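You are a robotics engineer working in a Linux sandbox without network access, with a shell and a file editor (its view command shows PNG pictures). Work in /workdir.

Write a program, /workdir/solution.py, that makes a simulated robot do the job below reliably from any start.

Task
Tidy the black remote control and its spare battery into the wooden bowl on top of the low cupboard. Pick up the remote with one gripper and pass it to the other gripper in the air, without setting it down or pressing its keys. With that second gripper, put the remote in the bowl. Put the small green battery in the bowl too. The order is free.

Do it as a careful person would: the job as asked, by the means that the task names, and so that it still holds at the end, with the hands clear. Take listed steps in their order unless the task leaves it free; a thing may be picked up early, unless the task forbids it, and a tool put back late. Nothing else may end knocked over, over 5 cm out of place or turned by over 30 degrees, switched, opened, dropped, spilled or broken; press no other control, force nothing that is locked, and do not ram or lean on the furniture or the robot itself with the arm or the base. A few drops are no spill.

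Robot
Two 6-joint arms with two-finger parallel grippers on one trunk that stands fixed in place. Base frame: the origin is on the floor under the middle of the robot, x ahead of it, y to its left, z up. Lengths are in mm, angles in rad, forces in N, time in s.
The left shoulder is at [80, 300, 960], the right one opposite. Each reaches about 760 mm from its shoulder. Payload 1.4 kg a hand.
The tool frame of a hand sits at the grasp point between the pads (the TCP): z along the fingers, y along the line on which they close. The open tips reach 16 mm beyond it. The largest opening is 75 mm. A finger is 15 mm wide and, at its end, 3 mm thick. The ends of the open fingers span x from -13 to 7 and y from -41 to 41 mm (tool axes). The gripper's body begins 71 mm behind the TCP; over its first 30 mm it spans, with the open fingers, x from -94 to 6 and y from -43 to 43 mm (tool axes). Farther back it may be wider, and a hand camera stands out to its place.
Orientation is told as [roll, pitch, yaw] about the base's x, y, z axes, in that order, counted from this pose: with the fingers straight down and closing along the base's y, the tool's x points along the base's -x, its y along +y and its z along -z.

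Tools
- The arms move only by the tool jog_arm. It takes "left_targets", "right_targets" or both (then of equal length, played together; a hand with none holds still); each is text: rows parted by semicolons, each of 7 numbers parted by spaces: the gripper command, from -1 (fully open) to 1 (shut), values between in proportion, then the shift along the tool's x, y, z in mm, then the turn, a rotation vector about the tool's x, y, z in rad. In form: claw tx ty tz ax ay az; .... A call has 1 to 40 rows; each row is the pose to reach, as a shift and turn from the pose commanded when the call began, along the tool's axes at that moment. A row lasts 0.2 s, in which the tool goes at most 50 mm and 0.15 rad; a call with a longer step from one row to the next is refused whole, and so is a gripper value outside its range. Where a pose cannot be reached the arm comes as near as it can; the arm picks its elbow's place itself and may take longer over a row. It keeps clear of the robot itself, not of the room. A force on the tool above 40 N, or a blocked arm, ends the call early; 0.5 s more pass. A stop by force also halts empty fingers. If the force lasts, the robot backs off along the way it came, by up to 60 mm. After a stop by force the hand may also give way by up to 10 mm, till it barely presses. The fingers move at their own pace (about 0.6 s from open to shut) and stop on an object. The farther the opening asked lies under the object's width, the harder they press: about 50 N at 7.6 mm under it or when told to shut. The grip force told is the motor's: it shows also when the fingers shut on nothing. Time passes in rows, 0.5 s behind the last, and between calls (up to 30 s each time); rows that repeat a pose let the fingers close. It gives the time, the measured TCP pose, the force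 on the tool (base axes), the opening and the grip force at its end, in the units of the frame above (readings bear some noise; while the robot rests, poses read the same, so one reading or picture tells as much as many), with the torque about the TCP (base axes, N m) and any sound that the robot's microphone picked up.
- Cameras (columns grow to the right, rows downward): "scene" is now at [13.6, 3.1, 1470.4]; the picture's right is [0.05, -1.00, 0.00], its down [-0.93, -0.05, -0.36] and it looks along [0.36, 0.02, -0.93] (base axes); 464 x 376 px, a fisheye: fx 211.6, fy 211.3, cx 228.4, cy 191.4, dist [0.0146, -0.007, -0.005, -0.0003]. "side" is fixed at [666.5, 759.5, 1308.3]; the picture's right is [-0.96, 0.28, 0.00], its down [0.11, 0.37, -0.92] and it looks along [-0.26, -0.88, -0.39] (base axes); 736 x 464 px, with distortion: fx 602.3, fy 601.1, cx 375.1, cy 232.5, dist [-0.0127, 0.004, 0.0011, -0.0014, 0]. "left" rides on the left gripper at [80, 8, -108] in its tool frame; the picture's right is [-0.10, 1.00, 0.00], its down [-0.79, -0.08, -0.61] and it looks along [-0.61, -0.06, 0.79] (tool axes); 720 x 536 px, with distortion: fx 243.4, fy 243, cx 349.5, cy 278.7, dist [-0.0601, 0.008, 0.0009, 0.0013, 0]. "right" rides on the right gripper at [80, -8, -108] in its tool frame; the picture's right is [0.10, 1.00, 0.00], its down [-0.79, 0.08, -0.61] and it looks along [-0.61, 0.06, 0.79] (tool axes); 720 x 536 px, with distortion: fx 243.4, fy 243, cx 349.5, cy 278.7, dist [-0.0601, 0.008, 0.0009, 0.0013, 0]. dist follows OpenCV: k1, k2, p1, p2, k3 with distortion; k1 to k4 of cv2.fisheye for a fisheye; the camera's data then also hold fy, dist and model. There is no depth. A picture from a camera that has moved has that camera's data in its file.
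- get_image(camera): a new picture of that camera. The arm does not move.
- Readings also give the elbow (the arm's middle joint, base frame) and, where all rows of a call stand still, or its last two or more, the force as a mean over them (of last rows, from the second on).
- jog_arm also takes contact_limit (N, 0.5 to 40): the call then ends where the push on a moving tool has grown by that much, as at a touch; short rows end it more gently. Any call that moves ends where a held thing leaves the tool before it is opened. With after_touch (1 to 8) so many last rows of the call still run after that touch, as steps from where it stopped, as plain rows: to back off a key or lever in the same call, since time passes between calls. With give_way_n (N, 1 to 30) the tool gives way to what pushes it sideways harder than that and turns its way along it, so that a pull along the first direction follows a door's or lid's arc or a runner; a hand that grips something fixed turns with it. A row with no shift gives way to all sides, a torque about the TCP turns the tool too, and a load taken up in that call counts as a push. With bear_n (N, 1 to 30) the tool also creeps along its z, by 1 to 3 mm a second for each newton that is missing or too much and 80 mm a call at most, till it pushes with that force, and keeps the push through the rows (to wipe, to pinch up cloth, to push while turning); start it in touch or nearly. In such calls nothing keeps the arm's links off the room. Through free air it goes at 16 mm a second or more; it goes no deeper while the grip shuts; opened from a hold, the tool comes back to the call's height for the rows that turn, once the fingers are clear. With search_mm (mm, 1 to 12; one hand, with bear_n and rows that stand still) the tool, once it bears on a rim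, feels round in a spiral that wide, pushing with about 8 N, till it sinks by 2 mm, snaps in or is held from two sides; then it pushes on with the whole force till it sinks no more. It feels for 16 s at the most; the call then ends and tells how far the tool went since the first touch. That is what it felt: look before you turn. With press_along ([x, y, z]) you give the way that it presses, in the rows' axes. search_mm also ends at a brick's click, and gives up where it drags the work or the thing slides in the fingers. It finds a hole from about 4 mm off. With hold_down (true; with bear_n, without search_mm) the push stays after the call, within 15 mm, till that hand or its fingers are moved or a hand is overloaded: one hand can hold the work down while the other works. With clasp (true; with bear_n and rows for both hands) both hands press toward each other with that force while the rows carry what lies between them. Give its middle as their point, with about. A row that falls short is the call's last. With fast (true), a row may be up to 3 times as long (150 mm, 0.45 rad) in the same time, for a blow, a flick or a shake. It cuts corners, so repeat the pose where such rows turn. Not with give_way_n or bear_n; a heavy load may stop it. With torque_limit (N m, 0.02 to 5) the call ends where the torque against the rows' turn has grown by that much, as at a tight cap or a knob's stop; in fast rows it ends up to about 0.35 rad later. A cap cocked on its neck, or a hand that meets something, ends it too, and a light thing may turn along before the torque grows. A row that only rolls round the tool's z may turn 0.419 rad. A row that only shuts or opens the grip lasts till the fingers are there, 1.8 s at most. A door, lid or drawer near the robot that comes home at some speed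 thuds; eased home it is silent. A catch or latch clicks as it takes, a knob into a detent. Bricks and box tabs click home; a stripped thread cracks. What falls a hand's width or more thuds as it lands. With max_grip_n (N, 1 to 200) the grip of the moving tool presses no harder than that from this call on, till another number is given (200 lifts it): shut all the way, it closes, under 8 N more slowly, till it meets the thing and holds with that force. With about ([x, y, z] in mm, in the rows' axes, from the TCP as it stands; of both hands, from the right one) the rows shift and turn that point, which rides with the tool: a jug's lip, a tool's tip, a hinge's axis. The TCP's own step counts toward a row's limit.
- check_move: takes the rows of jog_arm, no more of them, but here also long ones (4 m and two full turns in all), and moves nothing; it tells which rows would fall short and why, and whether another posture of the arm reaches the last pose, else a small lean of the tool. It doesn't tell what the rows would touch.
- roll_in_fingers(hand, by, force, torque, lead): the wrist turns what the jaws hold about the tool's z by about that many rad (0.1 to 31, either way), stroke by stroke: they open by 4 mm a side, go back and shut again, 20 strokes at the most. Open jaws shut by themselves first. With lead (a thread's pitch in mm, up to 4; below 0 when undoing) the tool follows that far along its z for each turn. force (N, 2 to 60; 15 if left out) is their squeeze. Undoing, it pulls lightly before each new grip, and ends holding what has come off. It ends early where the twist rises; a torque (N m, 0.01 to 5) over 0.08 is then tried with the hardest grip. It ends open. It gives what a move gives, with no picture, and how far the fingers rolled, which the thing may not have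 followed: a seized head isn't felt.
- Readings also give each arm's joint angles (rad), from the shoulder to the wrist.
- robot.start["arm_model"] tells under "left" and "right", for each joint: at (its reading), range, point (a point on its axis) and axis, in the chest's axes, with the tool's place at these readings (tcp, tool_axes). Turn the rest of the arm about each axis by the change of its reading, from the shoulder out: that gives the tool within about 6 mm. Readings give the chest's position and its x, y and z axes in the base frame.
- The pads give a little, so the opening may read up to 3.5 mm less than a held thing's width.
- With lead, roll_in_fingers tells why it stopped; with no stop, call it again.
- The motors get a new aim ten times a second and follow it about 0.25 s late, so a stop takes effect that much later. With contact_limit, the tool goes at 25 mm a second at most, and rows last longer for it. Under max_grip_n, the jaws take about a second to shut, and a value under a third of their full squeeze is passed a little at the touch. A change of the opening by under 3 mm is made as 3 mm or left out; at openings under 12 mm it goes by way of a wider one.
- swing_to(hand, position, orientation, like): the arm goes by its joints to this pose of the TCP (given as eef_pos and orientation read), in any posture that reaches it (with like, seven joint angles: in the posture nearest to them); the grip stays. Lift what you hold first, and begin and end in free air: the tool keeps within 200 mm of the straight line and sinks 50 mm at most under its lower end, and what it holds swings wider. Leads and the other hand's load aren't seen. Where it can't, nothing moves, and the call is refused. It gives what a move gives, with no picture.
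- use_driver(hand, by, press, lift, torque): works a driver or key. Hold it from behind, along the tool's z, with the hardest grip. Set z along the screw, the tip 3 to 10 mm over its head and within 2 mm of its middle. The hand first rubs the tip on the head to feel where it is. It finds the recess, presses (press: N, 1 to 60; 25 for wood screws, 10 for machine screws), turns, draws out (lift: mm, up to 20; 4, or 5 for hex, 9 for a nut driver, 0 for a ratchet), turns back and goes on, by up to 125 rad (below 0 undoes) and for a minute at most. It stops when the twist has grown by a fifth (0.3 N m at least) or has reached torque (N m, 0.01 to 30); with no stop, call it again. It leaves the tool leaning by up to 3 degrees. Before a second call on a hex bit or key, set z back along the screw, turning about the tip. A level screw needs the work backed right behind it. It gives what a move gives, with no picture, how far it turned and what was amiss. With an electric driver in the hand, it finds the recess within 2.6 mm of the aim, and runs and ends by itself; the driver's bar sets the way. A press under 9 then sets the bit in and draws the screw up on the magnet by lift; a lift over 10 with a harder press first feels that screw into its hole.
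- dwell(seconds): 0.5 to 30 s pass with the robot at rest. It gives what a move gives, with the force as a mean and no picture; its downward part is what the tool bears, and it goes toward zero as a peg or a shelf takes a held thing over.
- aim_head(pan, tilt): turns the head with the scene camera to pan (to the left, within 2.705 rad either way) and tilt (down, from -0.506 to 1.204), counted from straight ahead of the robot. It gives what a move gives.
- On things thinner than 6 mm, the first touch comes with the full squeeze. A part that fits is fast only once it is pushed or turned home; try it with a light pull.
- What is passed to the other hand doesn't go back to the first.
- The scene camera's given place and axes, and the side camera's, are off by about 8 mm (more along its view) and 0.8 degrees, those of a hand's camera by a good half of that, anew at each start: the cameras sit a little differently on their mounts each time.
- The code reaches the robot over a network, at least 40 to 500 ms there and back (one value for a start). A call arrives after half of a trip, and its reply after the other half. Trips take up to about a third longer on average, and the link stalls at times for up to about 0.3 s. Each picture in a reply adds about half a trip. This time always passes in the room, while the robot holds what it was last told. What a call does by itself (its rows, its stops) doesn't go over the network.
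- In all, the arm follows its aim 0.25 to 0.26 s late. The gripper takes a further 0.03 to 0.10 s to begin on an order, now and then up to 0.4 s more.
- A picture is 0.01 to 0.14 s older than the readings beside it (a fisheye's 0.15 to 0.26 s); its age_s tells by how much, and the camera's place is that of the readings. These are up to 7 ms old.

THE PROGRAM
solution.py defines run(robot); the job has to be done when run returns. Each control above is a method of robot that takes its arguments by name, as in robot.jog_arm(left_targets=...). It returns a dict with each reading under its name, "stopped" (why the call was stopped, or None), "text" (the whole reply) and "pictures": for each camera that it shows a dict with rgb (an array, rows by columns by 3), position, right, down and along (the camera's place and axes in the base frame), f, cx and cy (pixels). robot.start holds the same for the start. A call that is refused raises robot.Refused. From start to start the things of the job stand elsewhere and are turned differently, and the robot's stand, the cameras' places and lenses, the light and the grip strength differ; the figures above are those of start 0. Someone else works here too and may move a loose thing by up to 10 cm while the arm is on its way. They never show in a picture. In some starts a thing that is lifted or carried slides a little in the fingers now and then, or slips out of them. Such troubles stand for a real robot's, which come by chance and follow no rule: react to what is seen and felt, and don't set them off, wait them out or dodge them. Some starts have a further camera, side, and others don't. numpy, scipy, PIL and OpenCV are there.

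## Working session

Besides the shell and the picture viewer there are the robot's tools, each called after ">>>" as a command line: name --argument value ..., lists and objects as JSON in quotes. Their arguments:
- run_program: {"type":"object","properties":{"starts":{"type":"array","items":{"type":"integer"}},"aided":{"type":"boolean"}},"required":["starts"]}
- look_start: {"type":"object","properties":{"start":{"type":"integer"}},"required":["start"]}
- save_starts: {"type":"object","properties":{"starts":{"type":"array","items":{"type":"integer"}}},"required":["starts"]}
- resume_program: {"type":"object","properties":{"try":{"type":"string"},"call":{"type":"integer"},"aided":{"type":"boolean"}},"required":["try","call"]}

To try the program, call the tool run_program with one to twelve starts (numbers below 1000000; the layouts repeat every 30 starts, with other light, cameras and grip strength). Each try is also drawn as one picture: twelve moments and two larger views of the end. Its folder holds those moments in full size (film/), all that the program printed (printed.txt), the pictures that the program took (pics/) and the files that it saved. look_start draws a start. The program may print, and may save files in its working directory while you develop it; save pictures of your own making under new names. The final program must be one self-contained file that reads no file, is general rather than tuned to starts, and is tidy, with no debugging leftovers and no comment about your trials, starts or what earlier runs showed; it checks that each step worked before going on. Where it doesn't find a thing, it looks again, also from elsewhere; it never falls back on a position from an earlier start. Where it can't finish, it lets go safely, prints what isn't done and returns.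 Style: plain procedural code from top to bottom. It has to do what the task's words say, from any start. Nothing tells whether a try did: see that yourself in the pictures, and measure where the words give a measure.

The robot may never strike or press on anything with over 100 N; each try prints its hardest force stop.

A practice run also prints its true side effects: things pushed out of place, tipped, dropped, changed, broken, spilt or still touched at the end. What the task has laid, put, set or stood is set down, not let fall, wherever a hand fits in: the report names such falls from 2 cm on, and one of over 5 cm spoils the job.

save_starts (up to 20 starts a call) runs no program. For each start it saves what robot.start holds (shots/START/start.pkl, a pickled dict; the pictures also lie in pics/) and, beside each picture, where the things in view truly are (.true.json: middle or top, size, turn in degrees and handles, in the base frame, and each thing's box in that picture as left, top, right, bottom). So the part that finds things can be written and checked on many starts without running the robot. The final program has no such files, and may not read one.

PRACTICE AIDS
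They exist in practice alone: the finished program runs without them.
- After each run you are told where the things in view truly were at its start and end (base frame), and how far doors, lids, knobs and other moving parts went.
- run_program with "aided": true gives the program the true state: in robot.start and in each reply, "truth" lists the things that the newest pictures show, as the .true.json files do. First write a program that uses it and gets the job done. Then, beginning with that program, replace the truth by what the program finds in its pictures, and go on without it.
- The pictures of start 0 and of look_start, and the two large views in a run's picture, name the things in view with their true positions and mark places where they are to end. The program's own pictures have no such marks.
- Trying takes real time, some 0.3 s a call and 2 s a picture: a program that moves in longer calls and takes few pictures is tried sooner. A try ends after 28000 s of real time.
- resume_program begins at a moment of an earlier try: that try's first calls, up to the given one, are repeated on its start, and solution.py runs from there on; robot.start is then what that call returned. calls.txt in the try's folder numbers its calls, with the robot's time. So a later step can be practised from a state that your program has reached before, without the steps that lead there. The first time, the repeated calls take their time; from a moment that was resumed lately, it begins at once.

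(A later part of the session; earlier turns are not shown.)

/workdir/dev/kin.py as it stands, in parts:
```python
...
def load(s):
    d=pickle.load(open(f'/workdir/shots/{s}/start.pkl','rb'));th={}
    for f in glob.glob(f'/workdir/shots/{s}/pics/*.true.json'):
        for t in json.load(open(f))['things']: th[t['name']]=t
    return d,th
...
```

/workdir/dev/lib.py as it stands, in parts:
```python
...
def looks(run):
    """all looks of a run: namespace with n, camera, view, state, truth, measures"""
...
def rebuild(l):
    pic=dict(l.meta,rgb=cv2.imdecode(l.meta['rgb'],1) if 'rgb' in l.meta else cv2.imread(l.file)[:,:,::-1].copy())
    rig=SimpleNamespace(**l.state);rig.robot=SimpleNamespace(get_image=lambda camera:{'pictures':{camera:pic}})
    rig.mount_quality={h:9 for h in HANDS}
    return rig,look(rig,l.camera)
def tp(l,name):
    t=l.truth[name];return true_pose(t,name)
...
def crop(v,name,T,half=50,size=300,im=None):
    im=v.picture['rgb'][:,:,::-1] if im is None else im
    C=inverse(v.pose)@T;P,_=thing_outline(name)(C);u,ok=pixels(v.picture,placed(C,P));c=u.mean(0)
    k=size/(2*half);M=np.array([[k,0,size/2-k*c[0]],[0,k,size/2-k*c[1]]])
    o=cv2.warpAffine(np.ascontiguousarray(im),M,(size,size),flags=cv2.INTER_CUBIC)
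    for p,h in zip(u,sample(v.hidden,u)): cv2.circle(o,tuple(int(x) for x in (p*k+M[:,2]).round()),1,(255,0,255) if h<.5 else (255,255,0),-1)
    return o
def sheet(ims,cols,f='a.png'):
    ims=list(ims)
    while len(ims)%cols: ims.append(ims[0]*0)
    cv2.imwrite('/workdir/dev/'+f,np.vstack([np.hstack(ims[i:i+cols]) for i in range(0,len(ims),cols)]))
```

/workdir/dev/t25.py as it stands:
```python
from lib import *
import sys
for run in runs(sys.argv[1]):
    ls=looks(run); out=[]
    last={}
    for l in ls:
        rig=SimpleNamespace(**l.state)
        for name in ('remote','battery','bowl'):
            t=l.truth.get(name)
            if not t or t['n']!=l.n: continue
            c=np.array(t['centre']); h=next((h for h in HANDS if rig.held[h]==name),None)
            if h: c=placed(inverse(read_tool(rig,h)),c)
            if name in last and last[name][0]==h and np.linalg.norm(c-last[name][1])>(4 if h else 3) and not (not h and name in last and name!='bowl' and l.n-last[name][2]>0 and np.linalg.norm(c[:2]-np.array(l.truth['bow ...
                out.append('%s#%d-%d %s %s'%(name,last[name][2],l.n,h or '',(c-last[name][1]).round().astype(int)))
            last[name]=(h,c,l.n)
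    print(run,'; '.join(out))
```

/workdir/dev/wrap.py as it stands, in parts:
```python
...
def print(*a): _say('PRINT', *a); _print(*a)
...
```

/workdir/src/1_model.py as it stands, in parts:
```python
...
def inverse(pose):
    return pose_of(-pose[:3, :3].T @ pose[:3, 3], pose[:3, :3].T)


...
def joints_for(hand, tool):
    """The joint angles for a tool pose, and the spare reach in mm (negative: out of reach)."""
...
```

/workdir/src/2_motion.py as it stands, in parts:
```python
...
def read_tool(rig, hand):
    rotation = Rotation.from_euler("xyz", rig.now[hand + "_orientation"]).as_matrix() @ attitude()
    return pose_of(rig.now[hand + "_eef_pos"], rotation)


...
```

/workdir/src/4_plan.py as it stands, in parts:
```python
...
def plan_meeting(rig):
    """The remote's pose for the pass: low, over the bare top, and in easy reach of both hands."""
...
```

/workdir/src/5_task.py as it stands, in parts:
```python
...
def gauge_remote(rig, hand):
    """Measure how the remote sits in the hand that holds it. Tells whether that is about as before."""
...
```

```bash
cd /workdir && sed -n '1,60p' runs/015_start103/trace.txt | cut -c1-170
```

```text
#0 0s   calibrate left 1.00 [  83.5   10.8 -105.9]
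#0 0s   calibrate right 0.93 [  80.2  -13.6 -107.3]
#0 0s RECOVER
#1 3s     move left (397 300 977 y-0 p0.2 r-0.5) err [-0.4  0.4 -2.8] 0.3deg F [-3.4 -0.5 -1.2] gap 74.9
#2 5s     move right (397 -298 978 y1 p0.0 r0.3) err [-0.3  0.2 -2.2] 0.2deg F [-4.2  0.  -2.4] gap 74.9
#4 8s     move left (309 402 991 y20 p-8.1 r0.5) err [-0.6  2.   1.1] 0.5deg F [3.8 1.5 2.7] gap 74.9
#6 11s     move right (311 -398 991 y-20 p-7.8 r-0.2) err [0.7 1.9 0.7] 0.3deg F [ 5.3 -1.8  3.2] gap 74.9
#9 14s   measure bowl (459 233 911 y0 p-0.0 r0.0) found 1.00 true [443, 226, 855] y4 t0
#9 14s   measure remote (561 -182 809 y79 p-0.0 r0.0) found 1.00 true [543, -184, 809] y80 t0
#9 14s   measure battery (562 31 807 y88 p-0.0 r0.0) found 1.00 true [544, 26, 807] y88 t0
#9 14s FETCH left battery
#10 17s     open left 75 gap 74.9 force 0.0 z 991
#11 20s     move left (465 121 999 y-24 p-13.0 r-0.4) err [-2.2  0.5 -0.9] 0.4deg F [-2.3  1.7 -1.5] gap 74.9
#12 20s   measure battery (549 14 807 y84 p-0.0 r-0.0) found 1.00 true [544, 26, 807] y88 t0
#12 20s   measure battery (551 28 807 y83 p0.0 r0.0) found 0.56 true [544, 26, 807] y88 t0
#12 20s   measure bowl (456 222 912 y-0 p-2.9 r1.1) found 0.98 true [443, 226, 855] y4 t0
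#12 20s   measure bowl (457 221 910 y-0 p-3.4 r1.7) found 0.97 true [443, 226, 855] y4 t0
#12 20s PICK left battery
#13 23s     open left 35 gap 35.0 force 0.1 z 999
#14 27s     move left (525 9 894 y-105 p14.1 r24.9) err [-0.3  1.1 -0.1] 0.4deg F [-6.1  6.3  1. ] gap 35.0
#15 27s   measure battery (549 14 807 y84 p-0.0 r-0.0) found 0.00 true [544, 26, 807] y88 t0
#15 27s PRINT Setback: the battery is not where it was
#15 27s RECOVER
#16 30s     move left (526 9 978 y-104 p12.9 r28.8) err [ 0.9  0.1 -1.8] 0.5deg F [-6.4  6.1 -4.4] gap 35.0
#17 32s     move right (310 -397 992 y-20 p-7.7 r-0.2) err [0.6 1.3 1.2] 0.1deg F [-5.1  0.8 -4.1] gap 74.9
#18 36s     move left (310 400 990 y20 p-8.8 r-0.1) err [-0.4  0.1  0.3] 0.8deg F [3.7 1.5 2.1] gap 35.0
#21 39s   measure bowl (501 170 910 y0 p-0.0 r0.0) found 0.99 true [484, 163, 855] y7 t0
#21 39s   measure remote (561 -182 809 y79 p-0.0 r0.0) found 1.00 true [543, -184, 809] y80 t0
#21 39s   measure battery (562 31 807 y89 p-0.0 r0.0) found 1.00 true [544, 26, 807] y88 t0
#21 39s FETCH left battery
#22 42s     open left 75 gap 74.9 force 0.0 z 989
#23 46s     move left (481 103 1001 y-25 p-15.9 r-0.1) err [ 0.5 -0.1  0.6] 0.2deg F [-10.5   4.6  -5.1] gap 74.9
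#24 46s   measure battery (562 31 807 y89 p-0.0 r0.0) found 0.00 true [544, 26, 807] y88 t0
#24 46s   measure bowl (494 158 913 y-0 p-2.1 r1.2) found 0.99 true [484, 163, 855] y7 t0
#24 46s   measure bowl (494 158 913 y-0 p-2.1 r1.2) found 0.99 true [484, 163, 855] y7 t0
#24 46s PRINT Setback: the battery is not where it was
#24 46s RECOVER
#25 49s     move left (481 102 1002 y-25 p-15.9 r-0.1) err [ 0.3 -0.3  0.2] 0.0deg F [-8.4  3.6 -3.9] gap 74.9
#26 50s     move right (310 -397 995 y-20 p-7.8 r-0.2) err [-0.4  0.5  1.3] 0.1deg F [-3.7  1.6 -2.9] gap 74.9
#27 54s     move left (310 400 990 y20 p-8.3 r0.0) err [ 0.  -0.5  0.1] 0.4deg F [5.5 0.7 4. ] gap 74.9
#30 56s   measure bowl (501 170 910 y0 p-0.0 r0.0) found 0.99 true [484, 163, 855] y7 t0
#30 56s   measure remote (561 -182 809 y79 p-0.0 r0.0) found 1.00 true [543, -184, 809] y80 t0
#30 56s   measure battery (562 31 807 y89 p-0.0 r0.0) found 1.00 true [544, 26, 807] y88 t0
#30 56s FETCH left battery
#31 59s     open left 75 gap 74.9 force 0.1 z 990
#32 63s     move left (479 102 1002 y-25 p-16.0 r-0.1) err [-1.2 -0.5  1.6] 0.1deg F [ 3.8 -1.9  2. ] gap 74.9
#33 63s   measure battery (562 31 807 y89 p-0.0 r0.0) found 0.00 true [544, 26, 807] y88 t0
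#33 63s   measure bowl (501 159 916 y-0 p0.6 r0.4) found 0.84 true [484, 163, 855] y7 t0
#33 63s   measure bowl (495 158 915 y-0 p-2.3 r1.0) found 1.00 true [484, 163, 855] y7 t0
#33 63s PRINT Setback: the battery is not where it was
#33 63s RECOVER
#34 66s     move left (479 102 1003 y-25 p-15.9 r-0.1) err [-0.3 -0.6  0.4] 0.1deg F [-4.1  2.6 -2.8] gap 74.9
#35 67s     move right (310 -396 997 y-19 p-7.8 r-0.2) err [-0.4  0.8  0.2] 0.3deg F [-2.4  0.4 -2.8] gap 74.9
#36 70s     move left (309 401 991 y20 p-8.1 r-0.1) err [-1.1  1.4  1. ] 0.1deg F [4.5 1.4 2.8] gap 74.9
#39 73s   measure bowl (501 170 910 y0 p-0.0 r0.0) found 0.99 true [484, 163, 855] y7 t0
#39 73s   measure remote (561 -182 809 y79 p-0.0 r0.0) found 1.00 true [543, -184, 809] y80 t0
#39 73s   measure battery (562 31 807 y89 p-0.0 r0.0) found 1.00 true [544, 26, 807] y88 t0
#39 73s FETCH left battery
#40 76s     open left 75 gap 74.9 force 0.0 z 991
#41 80s     move left (480 102 997 y-25 p-16.0 r-0.2) err [ 0.  -0.3 -2.7] 0.2deg F [-3.5  2.5 -1.3] gap 74.9
```

```bash
cd /workdir && cat dev/lib.py && cat dev/sub.py
```

```text
import kin,time,pickle,glob
for f in sorted(glob.glob('/workdir/src/[0-9]_*.py')): exec(compile(open(f).read(),f,'exec'))
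np.set_printoptions(precision=1,suppress=True,linewidth=170)
def true_pose(t,name):
    c=np.array(t['centre'],float)
    if name=='bowl': return pose_of(c+[0,0,55])
    return pose_of(c,turn(z=(t['yaw']+90)*DEG))
NAMES={'remote':'remote control','battery':'rechargeable battery','bowl':'wooden salad bowl'}
def err(T,G):
    a=np.degrees(np.arctan2(T[1,0],T[0,0])-np.arctan2(G[1,0],G[0,0]));return np.r_[T[:3,3]-G[:3,3],(a+90)%180-90,np.degrees(T[:2,2])]
def fake(d):
    rb=SimpleNamespace(get_image=lambda camera:{'pictures':d['pictures']})
    return SimpleNamespace(robot=rb,now=d,mount={},mount_quality={h:-1 for h in HANDS})
def draw(view,name,T,im,col):
    C=inverse(view.pose)@T;P,_=thing_outline(name)(C);u,ok=pixels(view.picture,placed(C,P))
    for p in u[ok]: cv2.circle(im,tuple(int(v) for v in p.round()),0,col,-1)
import os
def looks(run):
    """all looks of a run: namespace with n, camera, view, state, truth, measures"""
    L=pickle.load(open(f'/workdir/runs/{run}/log.pkl','rb'));out=[]
    for e in L:
        if e[0]=='look':
            out.append(SimpleNamespace(run=run,n=e[1],camera=e[2],meta=e[3],pose=e[4],state=e[5],truth=e[6],measures=[]))
        elif e[0]=='measure': out[-1].measures.append(e[2:])
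    for cam in ('scene','left','right'):
        fs=sorted(glob.glob(f'/workdir/runs/{run}/pics/*_{cam}.png'))[1:]
        for l,f in zip([l for l in out if l.camera==cam],fs): l.file=f
    return [l for l in out if 'rgb' in l.meta or hasattr(l,'file')]
def rebuild(l):
    pic=dict(l.meta,rgb=cv2.imdecode(l.meta['rgb'],1) if 'rgb' in l.meta else cv2.imread(l.file)[:,:,::-1].copy())
    rig=SimpleNamespace(**l.state);rig.robot=SimpleNamespace(get_image=lambda camera:{'pictures':{camera:pic}})
    rig.mount_quality={h:9 for h in HANDS}
    return rig,look(rig,l.camera)
def tp(l,name):
    t=l.truth[name];return true_pose(t,name)
def runs(pat): return sorted(os.path.basename(os.path.dirname(f)) for f in glob.glob(f'/workdir/runs/{pat}/log.pkl') if os.path.exists(os.path.dirname(f)+'/trace.txt'))
def classes(view,h,cell=2.0):
    f=top_view(view,h,cell);im=np.zeros(f.shown.shape+(3,),np.uint8);im[f.shown]=90
    for k,c in (('wood',(0,160,255)),('bowl',(0,80,120)),('remote',(255,0,0)),('battery',(0,255,0))): im[getattr(f,k)]=c
    return im[::-1,::-1]
def crop(v,name,T,half=50,size=300,im=None):
    im=v.picture['rgb'][:,:,::-1] if im is None else im
    C=inverse(v.pose)@T;P,_=thing_outline(name)(C);u,ok=pixels(v.picture,placed(C,P));c=u.mean(0)
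    k=size/(2*half);M=np.array([[k,0,size/2-k*c[0]],[0,k,size/2-k*c[1]]])
    o=cv2.warpAffine(np.ascontiguousarray(im),M,(size,size),flags=cv2.INTER_CUBIC)
    for p,h in zip(u,sample(v.hidden,u)): cv2.circle(o,tuple(int(x) for x in (p*k+M[:,2]).round()),1,(255,0,255) if h<.5 else (255,255,0),-1)
    return o
def sheet(ims,cols,f='a.png'):
    ims=list(ims)
    while len(ims)%cols: ims.append(ims[0]*0)
    cv2.imwrite('/workdir/dev/'+f,np.vstack([np.hstack(ims[i:i+cols]) for i in range(0,len(ims),cols)]))
def sub(p,*pairs):
    p='/workdir/'+p;s=open(p).read()
    for a,b in zip(pairs[::2],pairs[1::2]):
        assert s.count(a)==1,(p,a,s.count(a))
        s=s.replace(a,b)
    open(p,'w').write(s)
def between(p,a,b,new):
    p='/workdir/'+p;s=open(p).read();i=s.index(a);j=len(s) if b is None else s.index(b,i)
    open(p,'w').write(s[:i]+new+s[j:])
```

```bash
cd /workdir/dev && cat > t40.py <<'E'
from lib import *
ls=looks('015_start103')
ims=[]
for l in ls:
    if l.n in (12,15,24):
        rig,v=rebuild(l)
        im=v.picture['rgb'][:,:,::-1].copy()
        im[v.hidden>0.5]=im[v.hidden>0.5]//2+np.array([100,0,0],np.uint8)
        ims.append(cv2.resize(im,(540,402)))
        ims.append(cv2.resize(crop(v,'battery',tp(l,'battery'),60,402),(540,402)))
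sheet(ims,2)
E
python t40.py
```

```text
(no output)
```

View /workdir/dev/a.png

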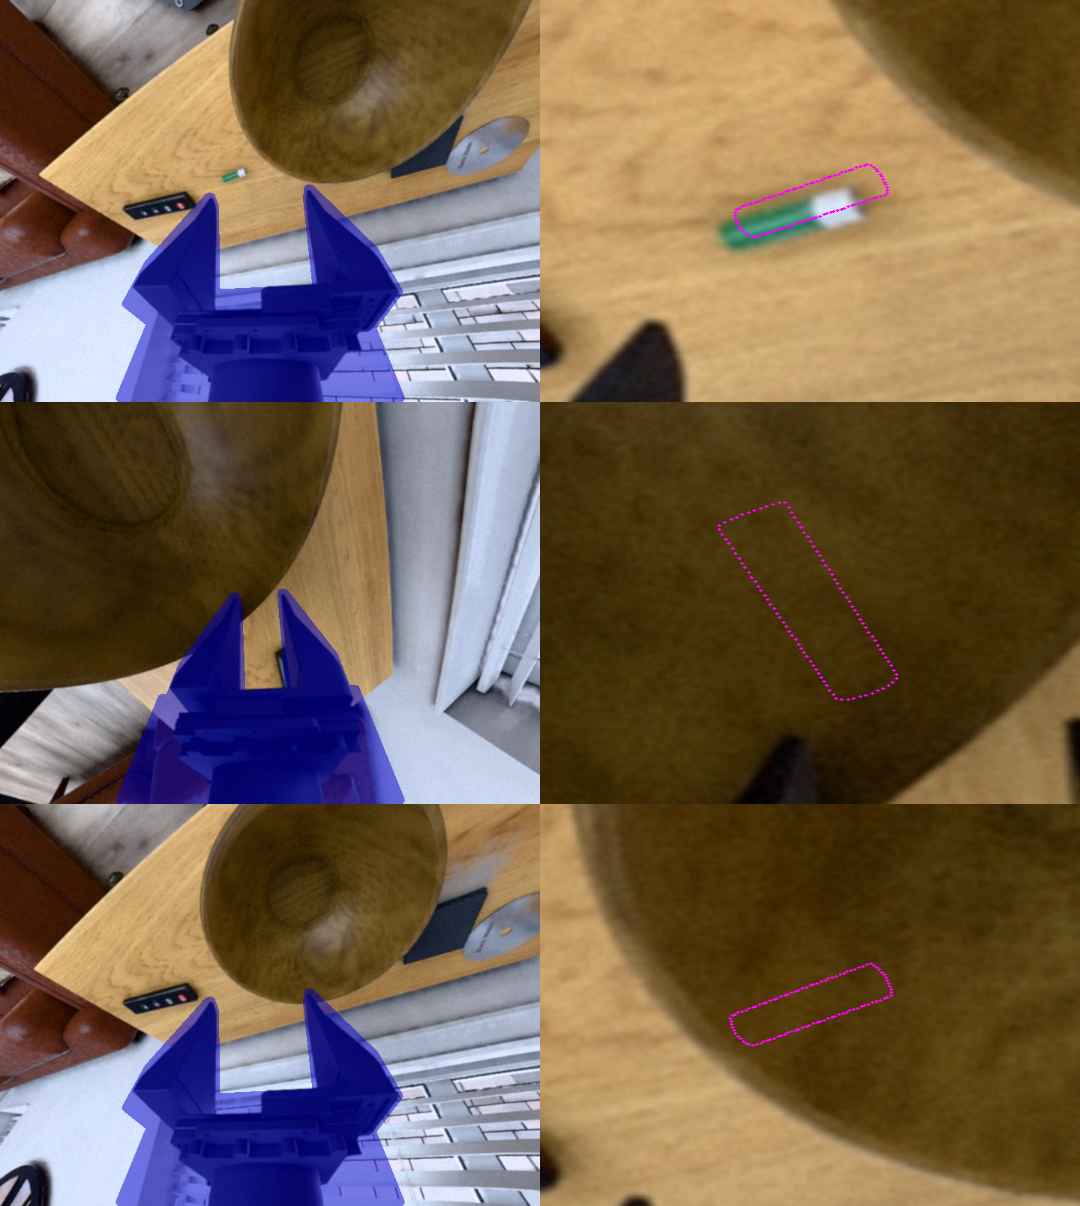

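```bash
cd /workdir && grep -n -B12 -A14 "Setback" runs/015_start90/trace.txt | cut -c1-170; cd dev; cat > t41.py <<'E'
from lib import *
np.set_printoptions(precision=2)
L=pickle.load(open('/workdir/runs/015_start106/log.pkl','rb'))
for e in L:
    if e[0]=='call' and 43<=e[1]<=49:
        r=e[4]; print(e[1],e[2],np.array(r['right_joint angles']),r['right_eef_pos'])
        if e[1] in(45,46): print(e[3])
l=[l for l in looks('015_start106') if l.n==44][0]
rig,v=rebuild(l)
gauge_remote(rig,'right')
g=plan_meeting(rig)@inverse(rig.in_hand['right'])
print(g, joints_for('right',g), joints_for('right',read_tool(rig,'right')), joints_for('right',rig.command['right']))
E
python t41.py | cut -c1-1500
```

```text
45-#31 50s   measure bowl (512 216 914 y0 p-1.2 r-1.5) found 0.97 true [512, 221, 855] y187 t0
46-#31 50s   in_bowl battery True true [498, 215, 815] y187 t14
47-#31 50s WITHDRAW
48-#32 53s     move left (310 403 990 y20 p-8.3 r0.2) err [ 0.1  2.7 -0.2] 0.5deg F [4.5 0.3 1.8] gap 75.0
49-#32 53s FETCH right remote
50-#33 54s     open right 75 gap 75.0 force 0.0 z 988
51-#34 57s     move right (589 -206 999 y10 p-31.5 r0.1) err [ 0.1  0.2 -0.6] 0.6deg F [ 1.3  0.3 -0.3] gap 75.0
52-#35 57s   measure remote (724 -169 807 y-7 p-6.7 r-5.1) found 0.99 true [694, -181, 809] y177 t0
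53-#35 57s   measure remote (724 -169 807 y-7 p-6.8 r-5.1) found 1.00 true [694, -181, 809] y177 t0
54-#35 57s PICK right remote
55-#36 59s     open right 75 gap 75.0 force 0.1 z 999
56-#37 61s     move right (617 -154 862 y-2 p-42.8 r-8.0) err [ -3.7  -0.4 -18.4] 1.9deg F [11.   3.3 -0.1] gap 75.0
57:#37 61s PRINT Setback: the right hand has not got where it was sent
58-#37 61s RECOVER
59-#38 62s     move left (308 403 990 y20 p-8.0 r0.3) err [-1.7  0.6 -0.9] 0.3deg F [-3.2 -1.6 -2.5] gap 75.0
60-#39 64s     move right (616 -155 980 y-2 p-43.0 r-7.9) err [-0.8 -1.2  0.1] 0.4deg F [-10.8  -3.6  -3.7] gap 75.0
61-#40 68s     move right (305 -397 988 y-20 p-7.4 r0.1) err [-4.6  3.3 -1.5] 0.6deg F [ 5.3 -1.3  1.3] gap 75.0
62-#43 70s   measure bowl (520 217 910 y-0 p0.0 r0.0) found 0.93 true [512, 221, 855] y187 t0
63-#43 70s   measure remote (700 -189 809 y-4 p0.0 r-0.0) found 1.00 true [694, -181, 809] y177 t0
64-#43 70s FETCH right remote
65-#44 72s     open right 75 gap 75.0 force 0.1 z 988
66-#45 75s     move right (592 -209 1001 y9 p-31.6 r0.1) err [4.5 0.4 0.6] 0.7deg F [-13.3  -2.4  -5.3] gap 75.0
67-#46 75s   measure remote (722 -170 805 y-7 p-6.0 r-5.9) found 0.99 true [694, -181, 809] y177 t0
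68-#46 75s   measure remote (721 -170 805 y-6 p-6.0 r-6.7) found 0.99 true [694, -181, 809] y177 t0
69-#46 75s PICK right remote
70-#47 77s     open right 75 gap 75.0 force 0.1 z 1003
71-#48 79s     move right (618 -157 876 y-2 p-43.2 r-8.1) err [-0.6 -2.5 -3.2] 0.6deg F [10.9  4.1 -0.1] gap 75.0
43 jog_arm [0.82 0.71 0.   1.35 1.32 2.09 2.  ] [368.9, -41.5, 862.4]Traceback (most recent call last):
  File "/workdir/dev/t41.py", line 6, in <module>
    r=e[4]; print(e[1],e[2],np.array(r['right_joint angles']),r['right_eef_pos'])
                                     ~^^^^^^^^^^^^^^^^^^^^^^
KeyError: 'right_joint angles'
```

```bash
cd /workdir/dev; sed -i "s/if e\[0\]=='call' and 43<=e\[1\]<=49:/if e[0]=='call' and 43<=e[1]<=49 and e[2]=='jog_arm':/" t41.py; python t41.py | cut -c1-2500
```

```text
43 jog_arm [0.82 0.71 0.   1.35 1.32 2.09 2.  ] [368.9, -41.5, 862.4]
45 jog_arm [0.88 0.26 0.   1.68 1.19 2.14 2.05] [332.9, -58.0, 947.4]
{'right_targets': '1.0000 -7.8133 -7.7288 -13.8751 -0.0549 0.0055 0.0321; 1.0000 -18.5203 -15.5708 -31.4507 -0.1095 0.0129 0.0621; 1.0000 -29.1149 -24.7196 -47.3260 -0.1635 0.0218 0.0928; 1.0000 -39.5154 -34.9726 -61.4033 -0.2169 0.0323 0.1240; 1.0000 -49.6374 -46.1201 -73.6112 -0.2695 0.0444 0.1559; 1.0000 -59.3947 -57.9487 -83.9055 -0.3214 0.0581 0.1883; 1.0000 -68.7004 -70.2439 -92.2688 -0.3726 0.0735 0.2213; 1.0000 -77.4678 -82.7925 -98.7114 -0.4229 0.0904 0.2549; 1.0000 -85.6115 -95.3859 -103.2698 -0.4722 0.1089 0.2890; 1.0000 -93.0483 -107.8224 -106.0069 -0.5207 0.1290 0.3237; 1.0000 -99.6988 -119.9098 -107.0103 -0.5681 0.1508 0.3590; 1.0000 -105.4882 -131.4677 -106.3915 -0.6145 0.1741 0.3947; 1.0000 -110.3476 -142.3294 -104.2836 -0.6597 0.1989 0.4310; 1.0000 -104.0105 -137.6786 -104.3418 -0.6307 0.1891 0.3360; 1.0000 -99.7736 -136.6845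 -103.0745 -0.6142 0.1820 0.2533; 1.0000 -95.8412 -135.7095 -101.8311 -0.5989 0.1770 0.1707; 1.0000 -92.2255 -134.7217 -100.6082 -0.5849 0.1739 0.0883; 1.0000 -88.9359 -133.6890 -99.3996 -0.5723 0.1726 0.0061; 1.0000 -85.9790 -132.5802 -98.1962 -0.5613 0.1730 -0.0759; 1.0000 -83.3588 -131.3647 -96.9864 -0.5520 0.1749 -0.1575; 1.0000 -81.0764 -130.0129 -95.7566 -0.5444 0.1783 -0.2388; 1.0000 -79.1302 -128.4970 -94.4910 -0.5387 0.1831 -0.3197; 1.0000 -77.5160 -126.7908 -93.1725 -0.5350 0.1890 -0.4002; 1.0000 -76.2269 -124.8702 -91.7825 -0.5333 0.1959 -0.4801; 1.0000 -75.2533 -122.7133 -90.3021 -0.5339 0.2037 -0.5595; 1.0000 -74.5837 -120.3007 -88.7116 -0.5366 0.2123 -0.6383; 1.0000 -74.2040 -117.6155 -86.9916 -0.5417 0.2214 -0.7165; 1.0000 -74.0985 -114.6433 -85.1232 -0.5492 0.2309 -0.7939; 1.0000 -74.2495 -111.3726 -83.0883 -0.5592 0.2406 -0.8706; 1.0000 -74.6380 -107.7945 -80.8701 -0.5717 0.2503 -0.9464; 1.0000 -75.2438 -103.9028 -78.4533 -0.5867 0.2599 -1.0213; 1.0000 -76.0459 -99.6941 -75.8247 -0.6044 0.2691 -1.0953; 1.0000 -77.0227 -95.1672 -72.9732 -0.6248 0.2778 -1.1683; 1.0000 -78.1523 -90.3237 -69.8903 -0.6479 0.2857 -1.2402; 1.0000 -79.4132 -85.1674 -66.5700 -0.6736 0.2926 -1.3109; 1.0000 -80.7843 -79.7044 -63.0092 -0.7021 0.2984 -1.3804; 1.0000 -82.2451 -73.9427 -59.2077 -0.7333 0.3026 -1.4486; 1.0000 -83.7765 -67.8924 -55.1682 -0.7671 0.3052 -1.5155; 1.0000 -85.3610 -61.5653 -50.8962 -0.8036 0.3059 -1.5808; 1.0000 -86.9826 -54.9747 -46.4003 -0.8427 0.3044 -1.6446'}
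46 jog_arm [ 0.83 -0.26  0.    2.51  0.42  2.35  0.75] [298.3, -182.0, 903.0]
{'right_targets': '1.0000 -4.6418 -5.9181 3.8834 -0.0279 -0.0020 -0.0689; 1.0000 -9.4287 -12.0286 7.9556 -0.0556 -0.0070 -0.1376; 1.0000 -14.3505 -18.3104 12.2070 -0.0828 -0.0150 -0.2061; 1.0000 -19.3965 -24.7428 16.6244 -0.1094 -0.0260 -0.2744; 1.0000 -24.5555 -31.3061 21.1913 -0.1352 -0.0399 -0.3425; 1.0000 -29.8160 -37.9814 25.8880 -0.1598 -0.0568 -0.4103; 1.0000 -35.1656 -44.7512 30.6918 -0.1832 -0.0765 -0.4778; 1.0000 -40.5916 -51.5994 35.5772 -0.2050 -0.0991 -0.5450; 1.0000 -46.0802 -58.5119 40.5164 -0.2252 -0.1243 -0.6118; 1.0000 -51.6168 -65.4762 45.4797 -0.2434 -0.1522 -0.6783; 1.0000 -57.1859 -72.4820 50.4356 -0.2595 -0.1826 -0.7444; 1.0000 -62.7705 -79.5208 55.3514 -0.2732 -0.2154 -0.8101; 1.0000 -68.3525 -86.5865 60.1937 -0.2845 -0.2505 -0.8753; 1.0000 -73.9124 -93.6746 64.9286 -0.2930 -0.2878 -0.9401'}
47 jog_arm [ 0.83 -0.26  0.    2.51  0.42  2.35  0.75] [298.3, -182.0, 902.9]
48 jog_arm [1.   0.37 0.   1.86 1.33 2.45 2.05] [297.3, -121.9, 903.5]
49 jog_arm [1.   0.37 0.   1.86 1.33 2.45 2.05] [298.0, -122.2, 902.9]
[[   0.13   -0.99   -0.03  462.36]
 [  -0.8    -0.12    0.59 -113.85]
 [  -0.59   -0.05   -0.81  907.92]
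 [   0.      0.      0.      1.  ]] (array([ 0.3 ,  0.55,  1.43,  0.98,  0.96, -1.36]), np.float64(71.31482289888152)) (array([0.82, 0.71, 1.34, 1.32, 2.09, 2.  ]), np.float64(7.0401439498447544)) (array([0.82, 0.7 , 1.33, 1.33, 2.1 , 2.  ]), np.float64(6.817690823171072))
```

```bash
cd /workdir/dev; cat > t42.py <<'E'
from lib import *
L=pickle.load(open('/workdir/runs/015_start106/log.pkl','rb'))
for e in L:
    if e[0]=='call' and e[1] in (45,49):
        print(e[1],e[2],e[4]['stopped'],list(e[4].keys())); print(e[4]['text'][:700])
d=pickle.load(open(glob.glob('/workdir/shots/0/start.pkl')[0],'rb'))
print([j['range'] for j in d['arm_model']['right']['joints']] if 'joints' in d['arm_model']['right'] else d['arm_model']['right'])
E
python t42.py; cd ..; grep -l "out of reach" runs/*/trace.txt; grep -n -B10 -A8 "Setback" runs/015_start93/trace.txt | cut -c1-170; python - <<'E'
import os; os.chdir('/workdir/dev'); os.system("python t25.py '015*'")
E
```

```text
45 jog_arm None ['stopped', 'text', 'time_s', 'left_eef_pos', 'left_orientation', 'left_wrist_force', 'left_torque', 'left_finger_gap', 'left_grasp_force', 'left_joint angles', 'left_elbow', 'right_eef_pos', 'right_orientation', 'right_wrist_force', 'right_torque', 'right_finger_gap', 'right_grasp_force', 'right_joint angles', 'right_elbow', 'right hand out of reach, approached as far as the arm can', "right joints allow a turn about the tool's z of", 'chest position', 'chest axes', 'head pan, tilt']
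time_s: 71.4
left_eef_pos: [309.7, 400.2, 989.1]
left_orientation: [0.002, -0.14, 0.349]
left_wrist_force: [2.3, 1.1, 1.0]
left_torque: [-0.03, 0.02, -0.05]
left_finger_gap: 75.0
left_grasp_force: 0.2
left_joint angles: [-0.379, 0.026, 0.0, 1.747, 1.229, 1.567, -0.03]
left_elbow: [85.0, 309.9, 1224.0]
right_eef_pos: [332.9, -58.0, 947.4]
right_orientation: [0.298, -0.496, -1.251]
right_wrist_force: [2.7, 1.8, -0.3]
right_torque: [0.07, 0.09, 0.01]
right_finger_gap: 48.5
right_grasp_force: 58.5
right_joint angles: [0.881, 0.26, 0.0, 1.681, 1.192, 2.142, 2.054]
right_elbow: [116.1, -231.8, 1215.2]
right hand out of reach, approached as far as the arm can: row 5 (row 5: joint 6 at its end (1 is
49 jog_arm None ['stopped', 'text', 'time_s', 'left_eef_pos', 'left_orientation', 'left_wrist_force', 'left_torque', 'left_finger_gap', 'left_grasp_force', 'left_joint angles', 'left_elbow', 'right_eef_pos', 'right_orientation', 'right_wrist_force', 'right_torque', 'right_finger_gap', 'right_grasp_force', 'right_joint angles', 'right_elbow', 'right hand out of reach, approached as far as the arm can', "right joints allow a turn about the tool's z of", 'chest position', 'chest axes', 'head pan, tilt']
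time_s: 78.4
left_eef_pos: [309.2, 399.9, 991.3]
left_orientation: [0.0, -0.138, 0.347]
left_wrist_force: [-2.3, -1.2, -0.6]
left_torque: [0.0, 0.01, 0.04]
left_finger_gap: 75.0
left_grasp_force: 0.1
left_joint angles: [-0.379, 0.026, 0.0, 1.738, 1.239, 1.567, -0.031]
left_elbow: [85.0, 309.9, 1224.0]
right_eef_pos: [298.0, -122.2, 902.9]
right_orientation: [-0.065, -0.949, -0.819]
right_wrist_force: [-2.5, -3.3, -1.8]
right_torque: [0.02, 0.02, 0.03]
right_finger_gap: 48.5
right_grasp_force: 59.2
right_joint angles: [0.997, 0.37, 0.0, 1.864, 1.328, 2.452, 2.049]
right_elbow: [123.0, -203.0, 1206.1]
right hand out of reach, approached as far as the arm can: row 1 (row 1: joint 6 at its end (
{'at': [-0.00052, 0.466, 0.0, 1.62682, 1.03952, 1.56399, -0.00506], 'range': [[-2.58309, 3.01942], [-1.53589, 2.05949], [0.0, 0.0], [0.03491, 3.05433], [-1.53589, 1.53589], [0.03491, 3.10669], [-2.05949, 2.05949]], 'point': [[60.0, -300.0, -40.9], [80.0, -300.0, 0.0], [80.0, -300.0, 0.0], [198.6, -300.0, 235.9], [440.9, -300.2, 165.7], [481.1, -300.2, 92.1], [441.9, -300.0, 56.4]], 'axis': [[0.0, 0.0, 1.0], [0.0005, 1.0, 0.0], [0.0, 0.0, 0.0], [0.0005, 1.0, 0.0], [0.0005, 1.0, 0.0], [-1.0, 0.0005, -0.0092], [0.0092, 0.0067, -0.9999]], 'slides': [False, False, False, False, False, False, False], 'tcp': [399.1, -299.3, -75.0], 'tool_axes': [[-0.9999, -0.0045, -0.0092], [-0.0046, 1.0, 0.0067], [0.0092, 0.0067, -0.9999]]}
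runs/007_start10/trace.txt
runs/007_start2/trace.txt
runs/012_start49/trace.txt
runs/015_start106/trace.txt
57-#39 60s   measure remote (547 -68 806 y148 p0.7 r2.7) found 0.99 true [535, -59, 809] y148 t0
58-#39 60s   measure remote (547 -68 806 y148 p0.7 r2.8) found 0.97 true [535, -59, 809] y148 t0
59-#40 62s     move right (485 -29 819 y-30 p-39.0 r-3.3) err [0.3 0.2 1.8] 0.4deg F [-2.4 -2.2  1.2] gap 75.1
60-#41 63s     move right (485 -28 817 y-30 p-39.0 r-3.1) err [ 0.5  0.8 11.5] 0.5deg F [1.1 3.3 7.1] gap 74.7
61-#42 65s     open right 0 gap 47.4 force 51.3 z 816
62-#43 66s     move right (469 -20 857 y-29 p-38.8 r-4.2) err [-3.  -1.8 -6.1] 1.3deg F [ 2.3  1.7 -3.1] gap 47.4
63-#43 66s PASS_REMOTE
64-#44 66s   measure remote (532 -59 846 y147 p-0.3 r3.8) found 0.99 true [519, -52, 847] y148 t2
65-#45 76s STOPPED stopped in row 40 (right hand): the held thing left the tool; the commanded pose is now the measured one
66-#45 76s TEXT heard: thud
67:#45 76s PRINT Setback: stopped in row 40 (right hand): the held thing left the tool; the commanded pose is now the measured one
68-#45 76s RECOVER
69-#46 77s     move left (308 398 988 y20 p-7.9 r-0.4) err [-0.1 -1.4 -0.8] 0.4deg F [-1.1 -0.8 -0.7] gap 75.1
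70-#47 78s     open right 15 gap 15.2 force 0.0 z 894
71-#48 79s     move right (474 -123 976 y95 p-38.7 r0.7) err [-0.5 -0.3 -3.5] 0.2deg F [-5.5 -1.1 -2.4] gap 15.2
72-#50 84s     move right (310 -400 990 y-20 p-8.2 r0.1) err [-0.3  0.   0.4] 0.2deg F [ 4.5 -1.7  2.8] gap 15.2
73-#53 87s   measure bowl (484 330 908 y0 p0.0 r-0.0) found 0.66 true [456, 313, 855] y-90 t0
74-#53 87s   measure remote (483 -61 809 y96 p-0.0 r0.0) found 1.00 true [470, -60, 809] y-85 t0
75-#53 87s FETCH right remote
--
86-#61 99s     move right (473 -134 837 y91 p-37.7 r6.6) err [-1.8  0.6 -3.3] 0.5deg F [ 9.7  0.6 -1.3] gap 75.1
87-#62 99s   measure remote (469 -51 800 y95 p1.1 r1.3) found 1.00 true [470, -60, 809] y-85 t0
88-#62 99s   measure remote (469 -50 800 y95 p1.1 r1.5) found 1.00 true [470, -60, 809] y-85 t0
89-#63 100s     move right (475 -124 814 y95 p-37.3 r1.6) err [-0.8 -0.4  1.1] 0.4deg F [ 1.9 -0.7  1.7] gap 75.1
90-#64 102s     move right (475 -124 813 y94 p-37.4 r1.8) err [-0.9 -0.1 12.3] 0.6deg F [-0.3 -0.9  7.2] gap 75.1
91-#65 103s     open right 0 gap 47.4 force 51.1 z 813
92-#66 105s     move right (474 -141 856 y93 p-37.2 r3.3) err [-2.1 -0.9 -4.3] 0.8deg F [ 6.8  2.1 -2.9] gap 47.4
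93-#66 105s PASS_REMOTE
94-#67 105s   measure remote (466 -66 843 y96 p2.0 r2.4) found 0.91 true [467, -75, 850] y-85 t1
95-#68 108s STOPPED stopped in row 4 (right hand): the held thing left the tool; the commanded pose is now the measured one
96:#68 108s PRINT Setback: stopped in row 4 (right hand): the held thing left the tool; the commanded pose is now the measured one
97-#68 108s RECOVER
98-#69 109s     move left (309 397 988 y20 p-7.9 r-0.7) err [-0.1 -0.7 -1.1] 0.3deg F [-2.6 -1.4 -1.5] gap 75.1
99-#70 110s     open right 15 gap 15.2 force 0.1 z 880
100-#71 112s     move right (475 -83 977 y91 p-39.0 r0.5) err [ 0.1  0.2 -2.6] 0.2deg F [-5.4 -1.2 -2.2] gap 15.2
101-#73 117s     move right (308 -399 991 y-20 p-7.7 r0.2) err [-1.7  1.1  0.7] 0.4deg F [ 4.1 -1.9  1.6] gap 15.2
102-#76 119s   measure bowl (483 329 908 y0 p0.0 r-0.0) found 0.69 true [456, 313, 855] y-90 t0
103-#76 119s   measure remote (481 -29 809 y92 p-0.0 r0.0) found 1.00 true [469, -29, 809] y-88 t0
104-#76 119s FETCH right remote
015_start101 
015_start103 bowl#12-15  [ 51 -95  17]; bowl#15-21  [-10  32 -17]
015_start104 remote#36-45  [-52   4   0]
015_start105 remote#36-45  [-48   1   0]; remote#59-63 right [ 5  0 -2]; remote#78-80 left [ 4 -2 -1]
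015_start106 
015_start90 bowl#12-15  [37 61  0]; remote#57-61 right [  1   5 -10]
015_start91 remote#44-48 right [ 1  1 -5]
015_start93 
015_start95 remote#44-48 right [ 4  0 -4]
015_start96 remote#45-49 right [-6  1 -7]
015_start97 remote#44-48 right [-3 -1  6]
015_start98 remote#44-49 right [ 7  6 -3]
```

```bash
cd /workdir/dev; cat > t42.py <<'E'
from lib import *
L=pickle.load(open('/workdir/runs/015_start106/log.pkl','rb'))
for e in L:
    if e[0]=='call' and e[1] in (45,52):
        print(e[4]['text'][600:1300]); print()
E
python t42.py; cd ..; sed -n '/LAY_IN_BOWL left remote/,$p' runs/015_start95/trace.txt | cut -c1-170; sed -n '9,30p' runs/015_start90/trace.txt | cut -c1-170
```

```text
2]
right hand out of reach, approached as far as the arm can: row 5 (row 5: joint 6 at its end (1 is at the shoulder); short by 10.0 mm and 0.035 rad)
right joints allow a turn about the tool's z of: [0.0, -4.189]
chest position: [-0.1, -0.2, 960.1]
chest axes: [[1.0, 0.0, 0.0], [0.0, 1.0, 0.0], [0.0, 0.0, 1.0]]
head pan, tilt: [0.051, 0.97]

71.9]
right hand out of reach, approached as far as the arm can: row 18 (row 18: joint 4 at its end (1 is at the shoulder); short by 4.0 mm and 0.052 rad)
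right joints allow a turn about the tool's z of: [0.698, -3.142]
chest position: [-0.1, -0.2, 960.1]
chest axes: [[1.0, 0.0, 0.0], [0.0, 1.0, 0.0], [0.0, 0.0, 1.0]]
head pan, tilt: [0.051, 0.97]

#55 95s LAY_IN_BOWL left remote
#56 99s     move left (393 153 955 y-54 p-20.2 r-1.6) err [-3.4  2.1 -5.6] 1.0deg F [ 7.8 -2.9  1.1] gap 47.5
#57 99s   measure remote (439 83 944 y126 p-3.5 r1.0) found 0.93 true [419, 114, 958] y124 t6
#57 99s LAY_IN_BOWL left remote
#58 102s     move left (411 188 978 y-72 p-15.3 r-0.5) err [-2.3  0.4 -3.4] 0.8deg F [ 1.2  0.3 -0.8] gap 47.5
#59 102s   measure remote (434 116 965 y108 p-9.8 r-0.7) found 0.99 true [425, 142, 978] y107 t11
#60 102s   measure bowl (441 81 910 y0 p-0.8 r-1.0) found 0.73 true [437, 85, 855] y162 t0
#61 105s     move left (421 159 898 y-71 p-18.3 r0.0) err [-1.9  2.5  1.4] 0.4deg F [2.2 0.1 3.3] gap 47.5
#61 105s LET_GO left
#62 107s     open left 64 gap 64.5 force 0.0 z 898
#63 109s     move left (421 159 1000 y-71 p-18.4 r0.0) err [ 0.4  0.3 -0.1] 0.2deg F [-6.3  1.6 -2.3] gap 64.5
#64 110s     open left 75 gap 75.1 force 0.1 z 1000
#65 110s   measure bowl (439 80 911 y0 p-0.7 r-1.2) found 0.84 true [437, 85, 855] y162 t0
#65 110s   measure bowl (439 80 911 y0 p-0.7 r-1.2) found 0.84 true [437, 85, 855] y162 t0
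#65 110s   in_bowl remote True true [430, 117, 870] y97 t38
#65 110s WITHDRAW
#66 114s     move left (310 400 989 y20 p-8.0 r-0.1) err [ 0.4  0.1 -0.7] 0.1deg F [1.5 0.2 0.5] gap 75.1
#66 114s PRINT The remote is in the bowl.
#66 114s PRINT The battery is in the bowl.
#9 12s   measure remote (700 -189 809 y-4 p0.0 r-0.0) found 1.00 true [694, -181, 809] y177 t0
#9 12s   measure battery (561 -45 807 y3 p0.0 r-0.0) found 1.00 true [560, -36, 807] y184 t0
#9 12s FETCH left battery
#10 14s     open left 75 gap 75.0 force 0.0 z 992
#11 18s     move left (478 50 1003 y-31 p-20.6 r0.0) err [ 1.7 -0.9  2.8] 0.3deg F [2.9 0.2 0.8] gap 75.0
#12 18s   measure battery (566 -51 807 y5 p0.0 r-0.0) found 1.00 true [560, -36, 807] y184 t0
#12 18s   measure battery (566 -51 807 y5 p0.0 r-0.0) found 1.00 true [560, -36, 807] y184 t0
#12 18s   measure bowl (474 151 909 y0 p-0.8 r-1.2) found 1.00 true [475, 160, 855] y187 t0
#12 18s   measure bowl (474 152 910 y0 p-0.6 r-1.3) found 1.00 true [475, 160, 855] y187 t0
#12 18s PICK left battery
#13 21s     open left 34 gap 33.3 force 0.1 z 1003
#14 23s     move left (534 -45 888 y12 p-33.7 r-14.1) err [-2.3  0.2 -6. ] 0.6deg F [ 7.6 -5.   2.1] gap 33.3
#15 23s   measure battery (562 -47 813 y3 p-0.0 r-0.0) found 1.00 true [560, -36, 807] y184 t0
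#15 23s   measure battery (562 -47 813 y3 p0.0 r-0.0) found 1.00 true [560, -36, 807] y184 t0
#16 25s     open left 34 gap 33.3 force 0.2 z 886
#17 26s     move left (544 -40 861 y11 p-34.3 r-14.5) err [-2.1  1.7  1.9] 0.2deg F [-5.   4.1  2.2] gap 33.3
#18 26s   measure battery (562 -42 810 y3 p0.0 r-0.0) found 1.00 true [560, -36, 807] y184 t0
#18 26s   measure battery (561 -42 812 y3 p0.0 r-0.0) found 1.00 true [560, -36, 807] y184 t0
#19 29s     move left (559 -39 825 y12 p-34.3 r-14.6) err [ 2.   1.6 -0.1] 0.4deg F [-11.3   8.1   0.5] gap 33.3
#20 30s     move left (560 -41 824 y12 p-34.8 r-14.8) err [ 2.6 -1.1 10.3] 0.7deg F [ 2.6 -1.9  7.3] gap 33.3
#21 31s     open left 0 gap 12.6 force 49.6 z 822
#22 33s     move left (542 -37 862 y11 p-34.7 r-14.1) err [-3.7 -0.8 -7.1] 1.0deg F [ 5.3 -2.4 -1.3] gap 12.6
```

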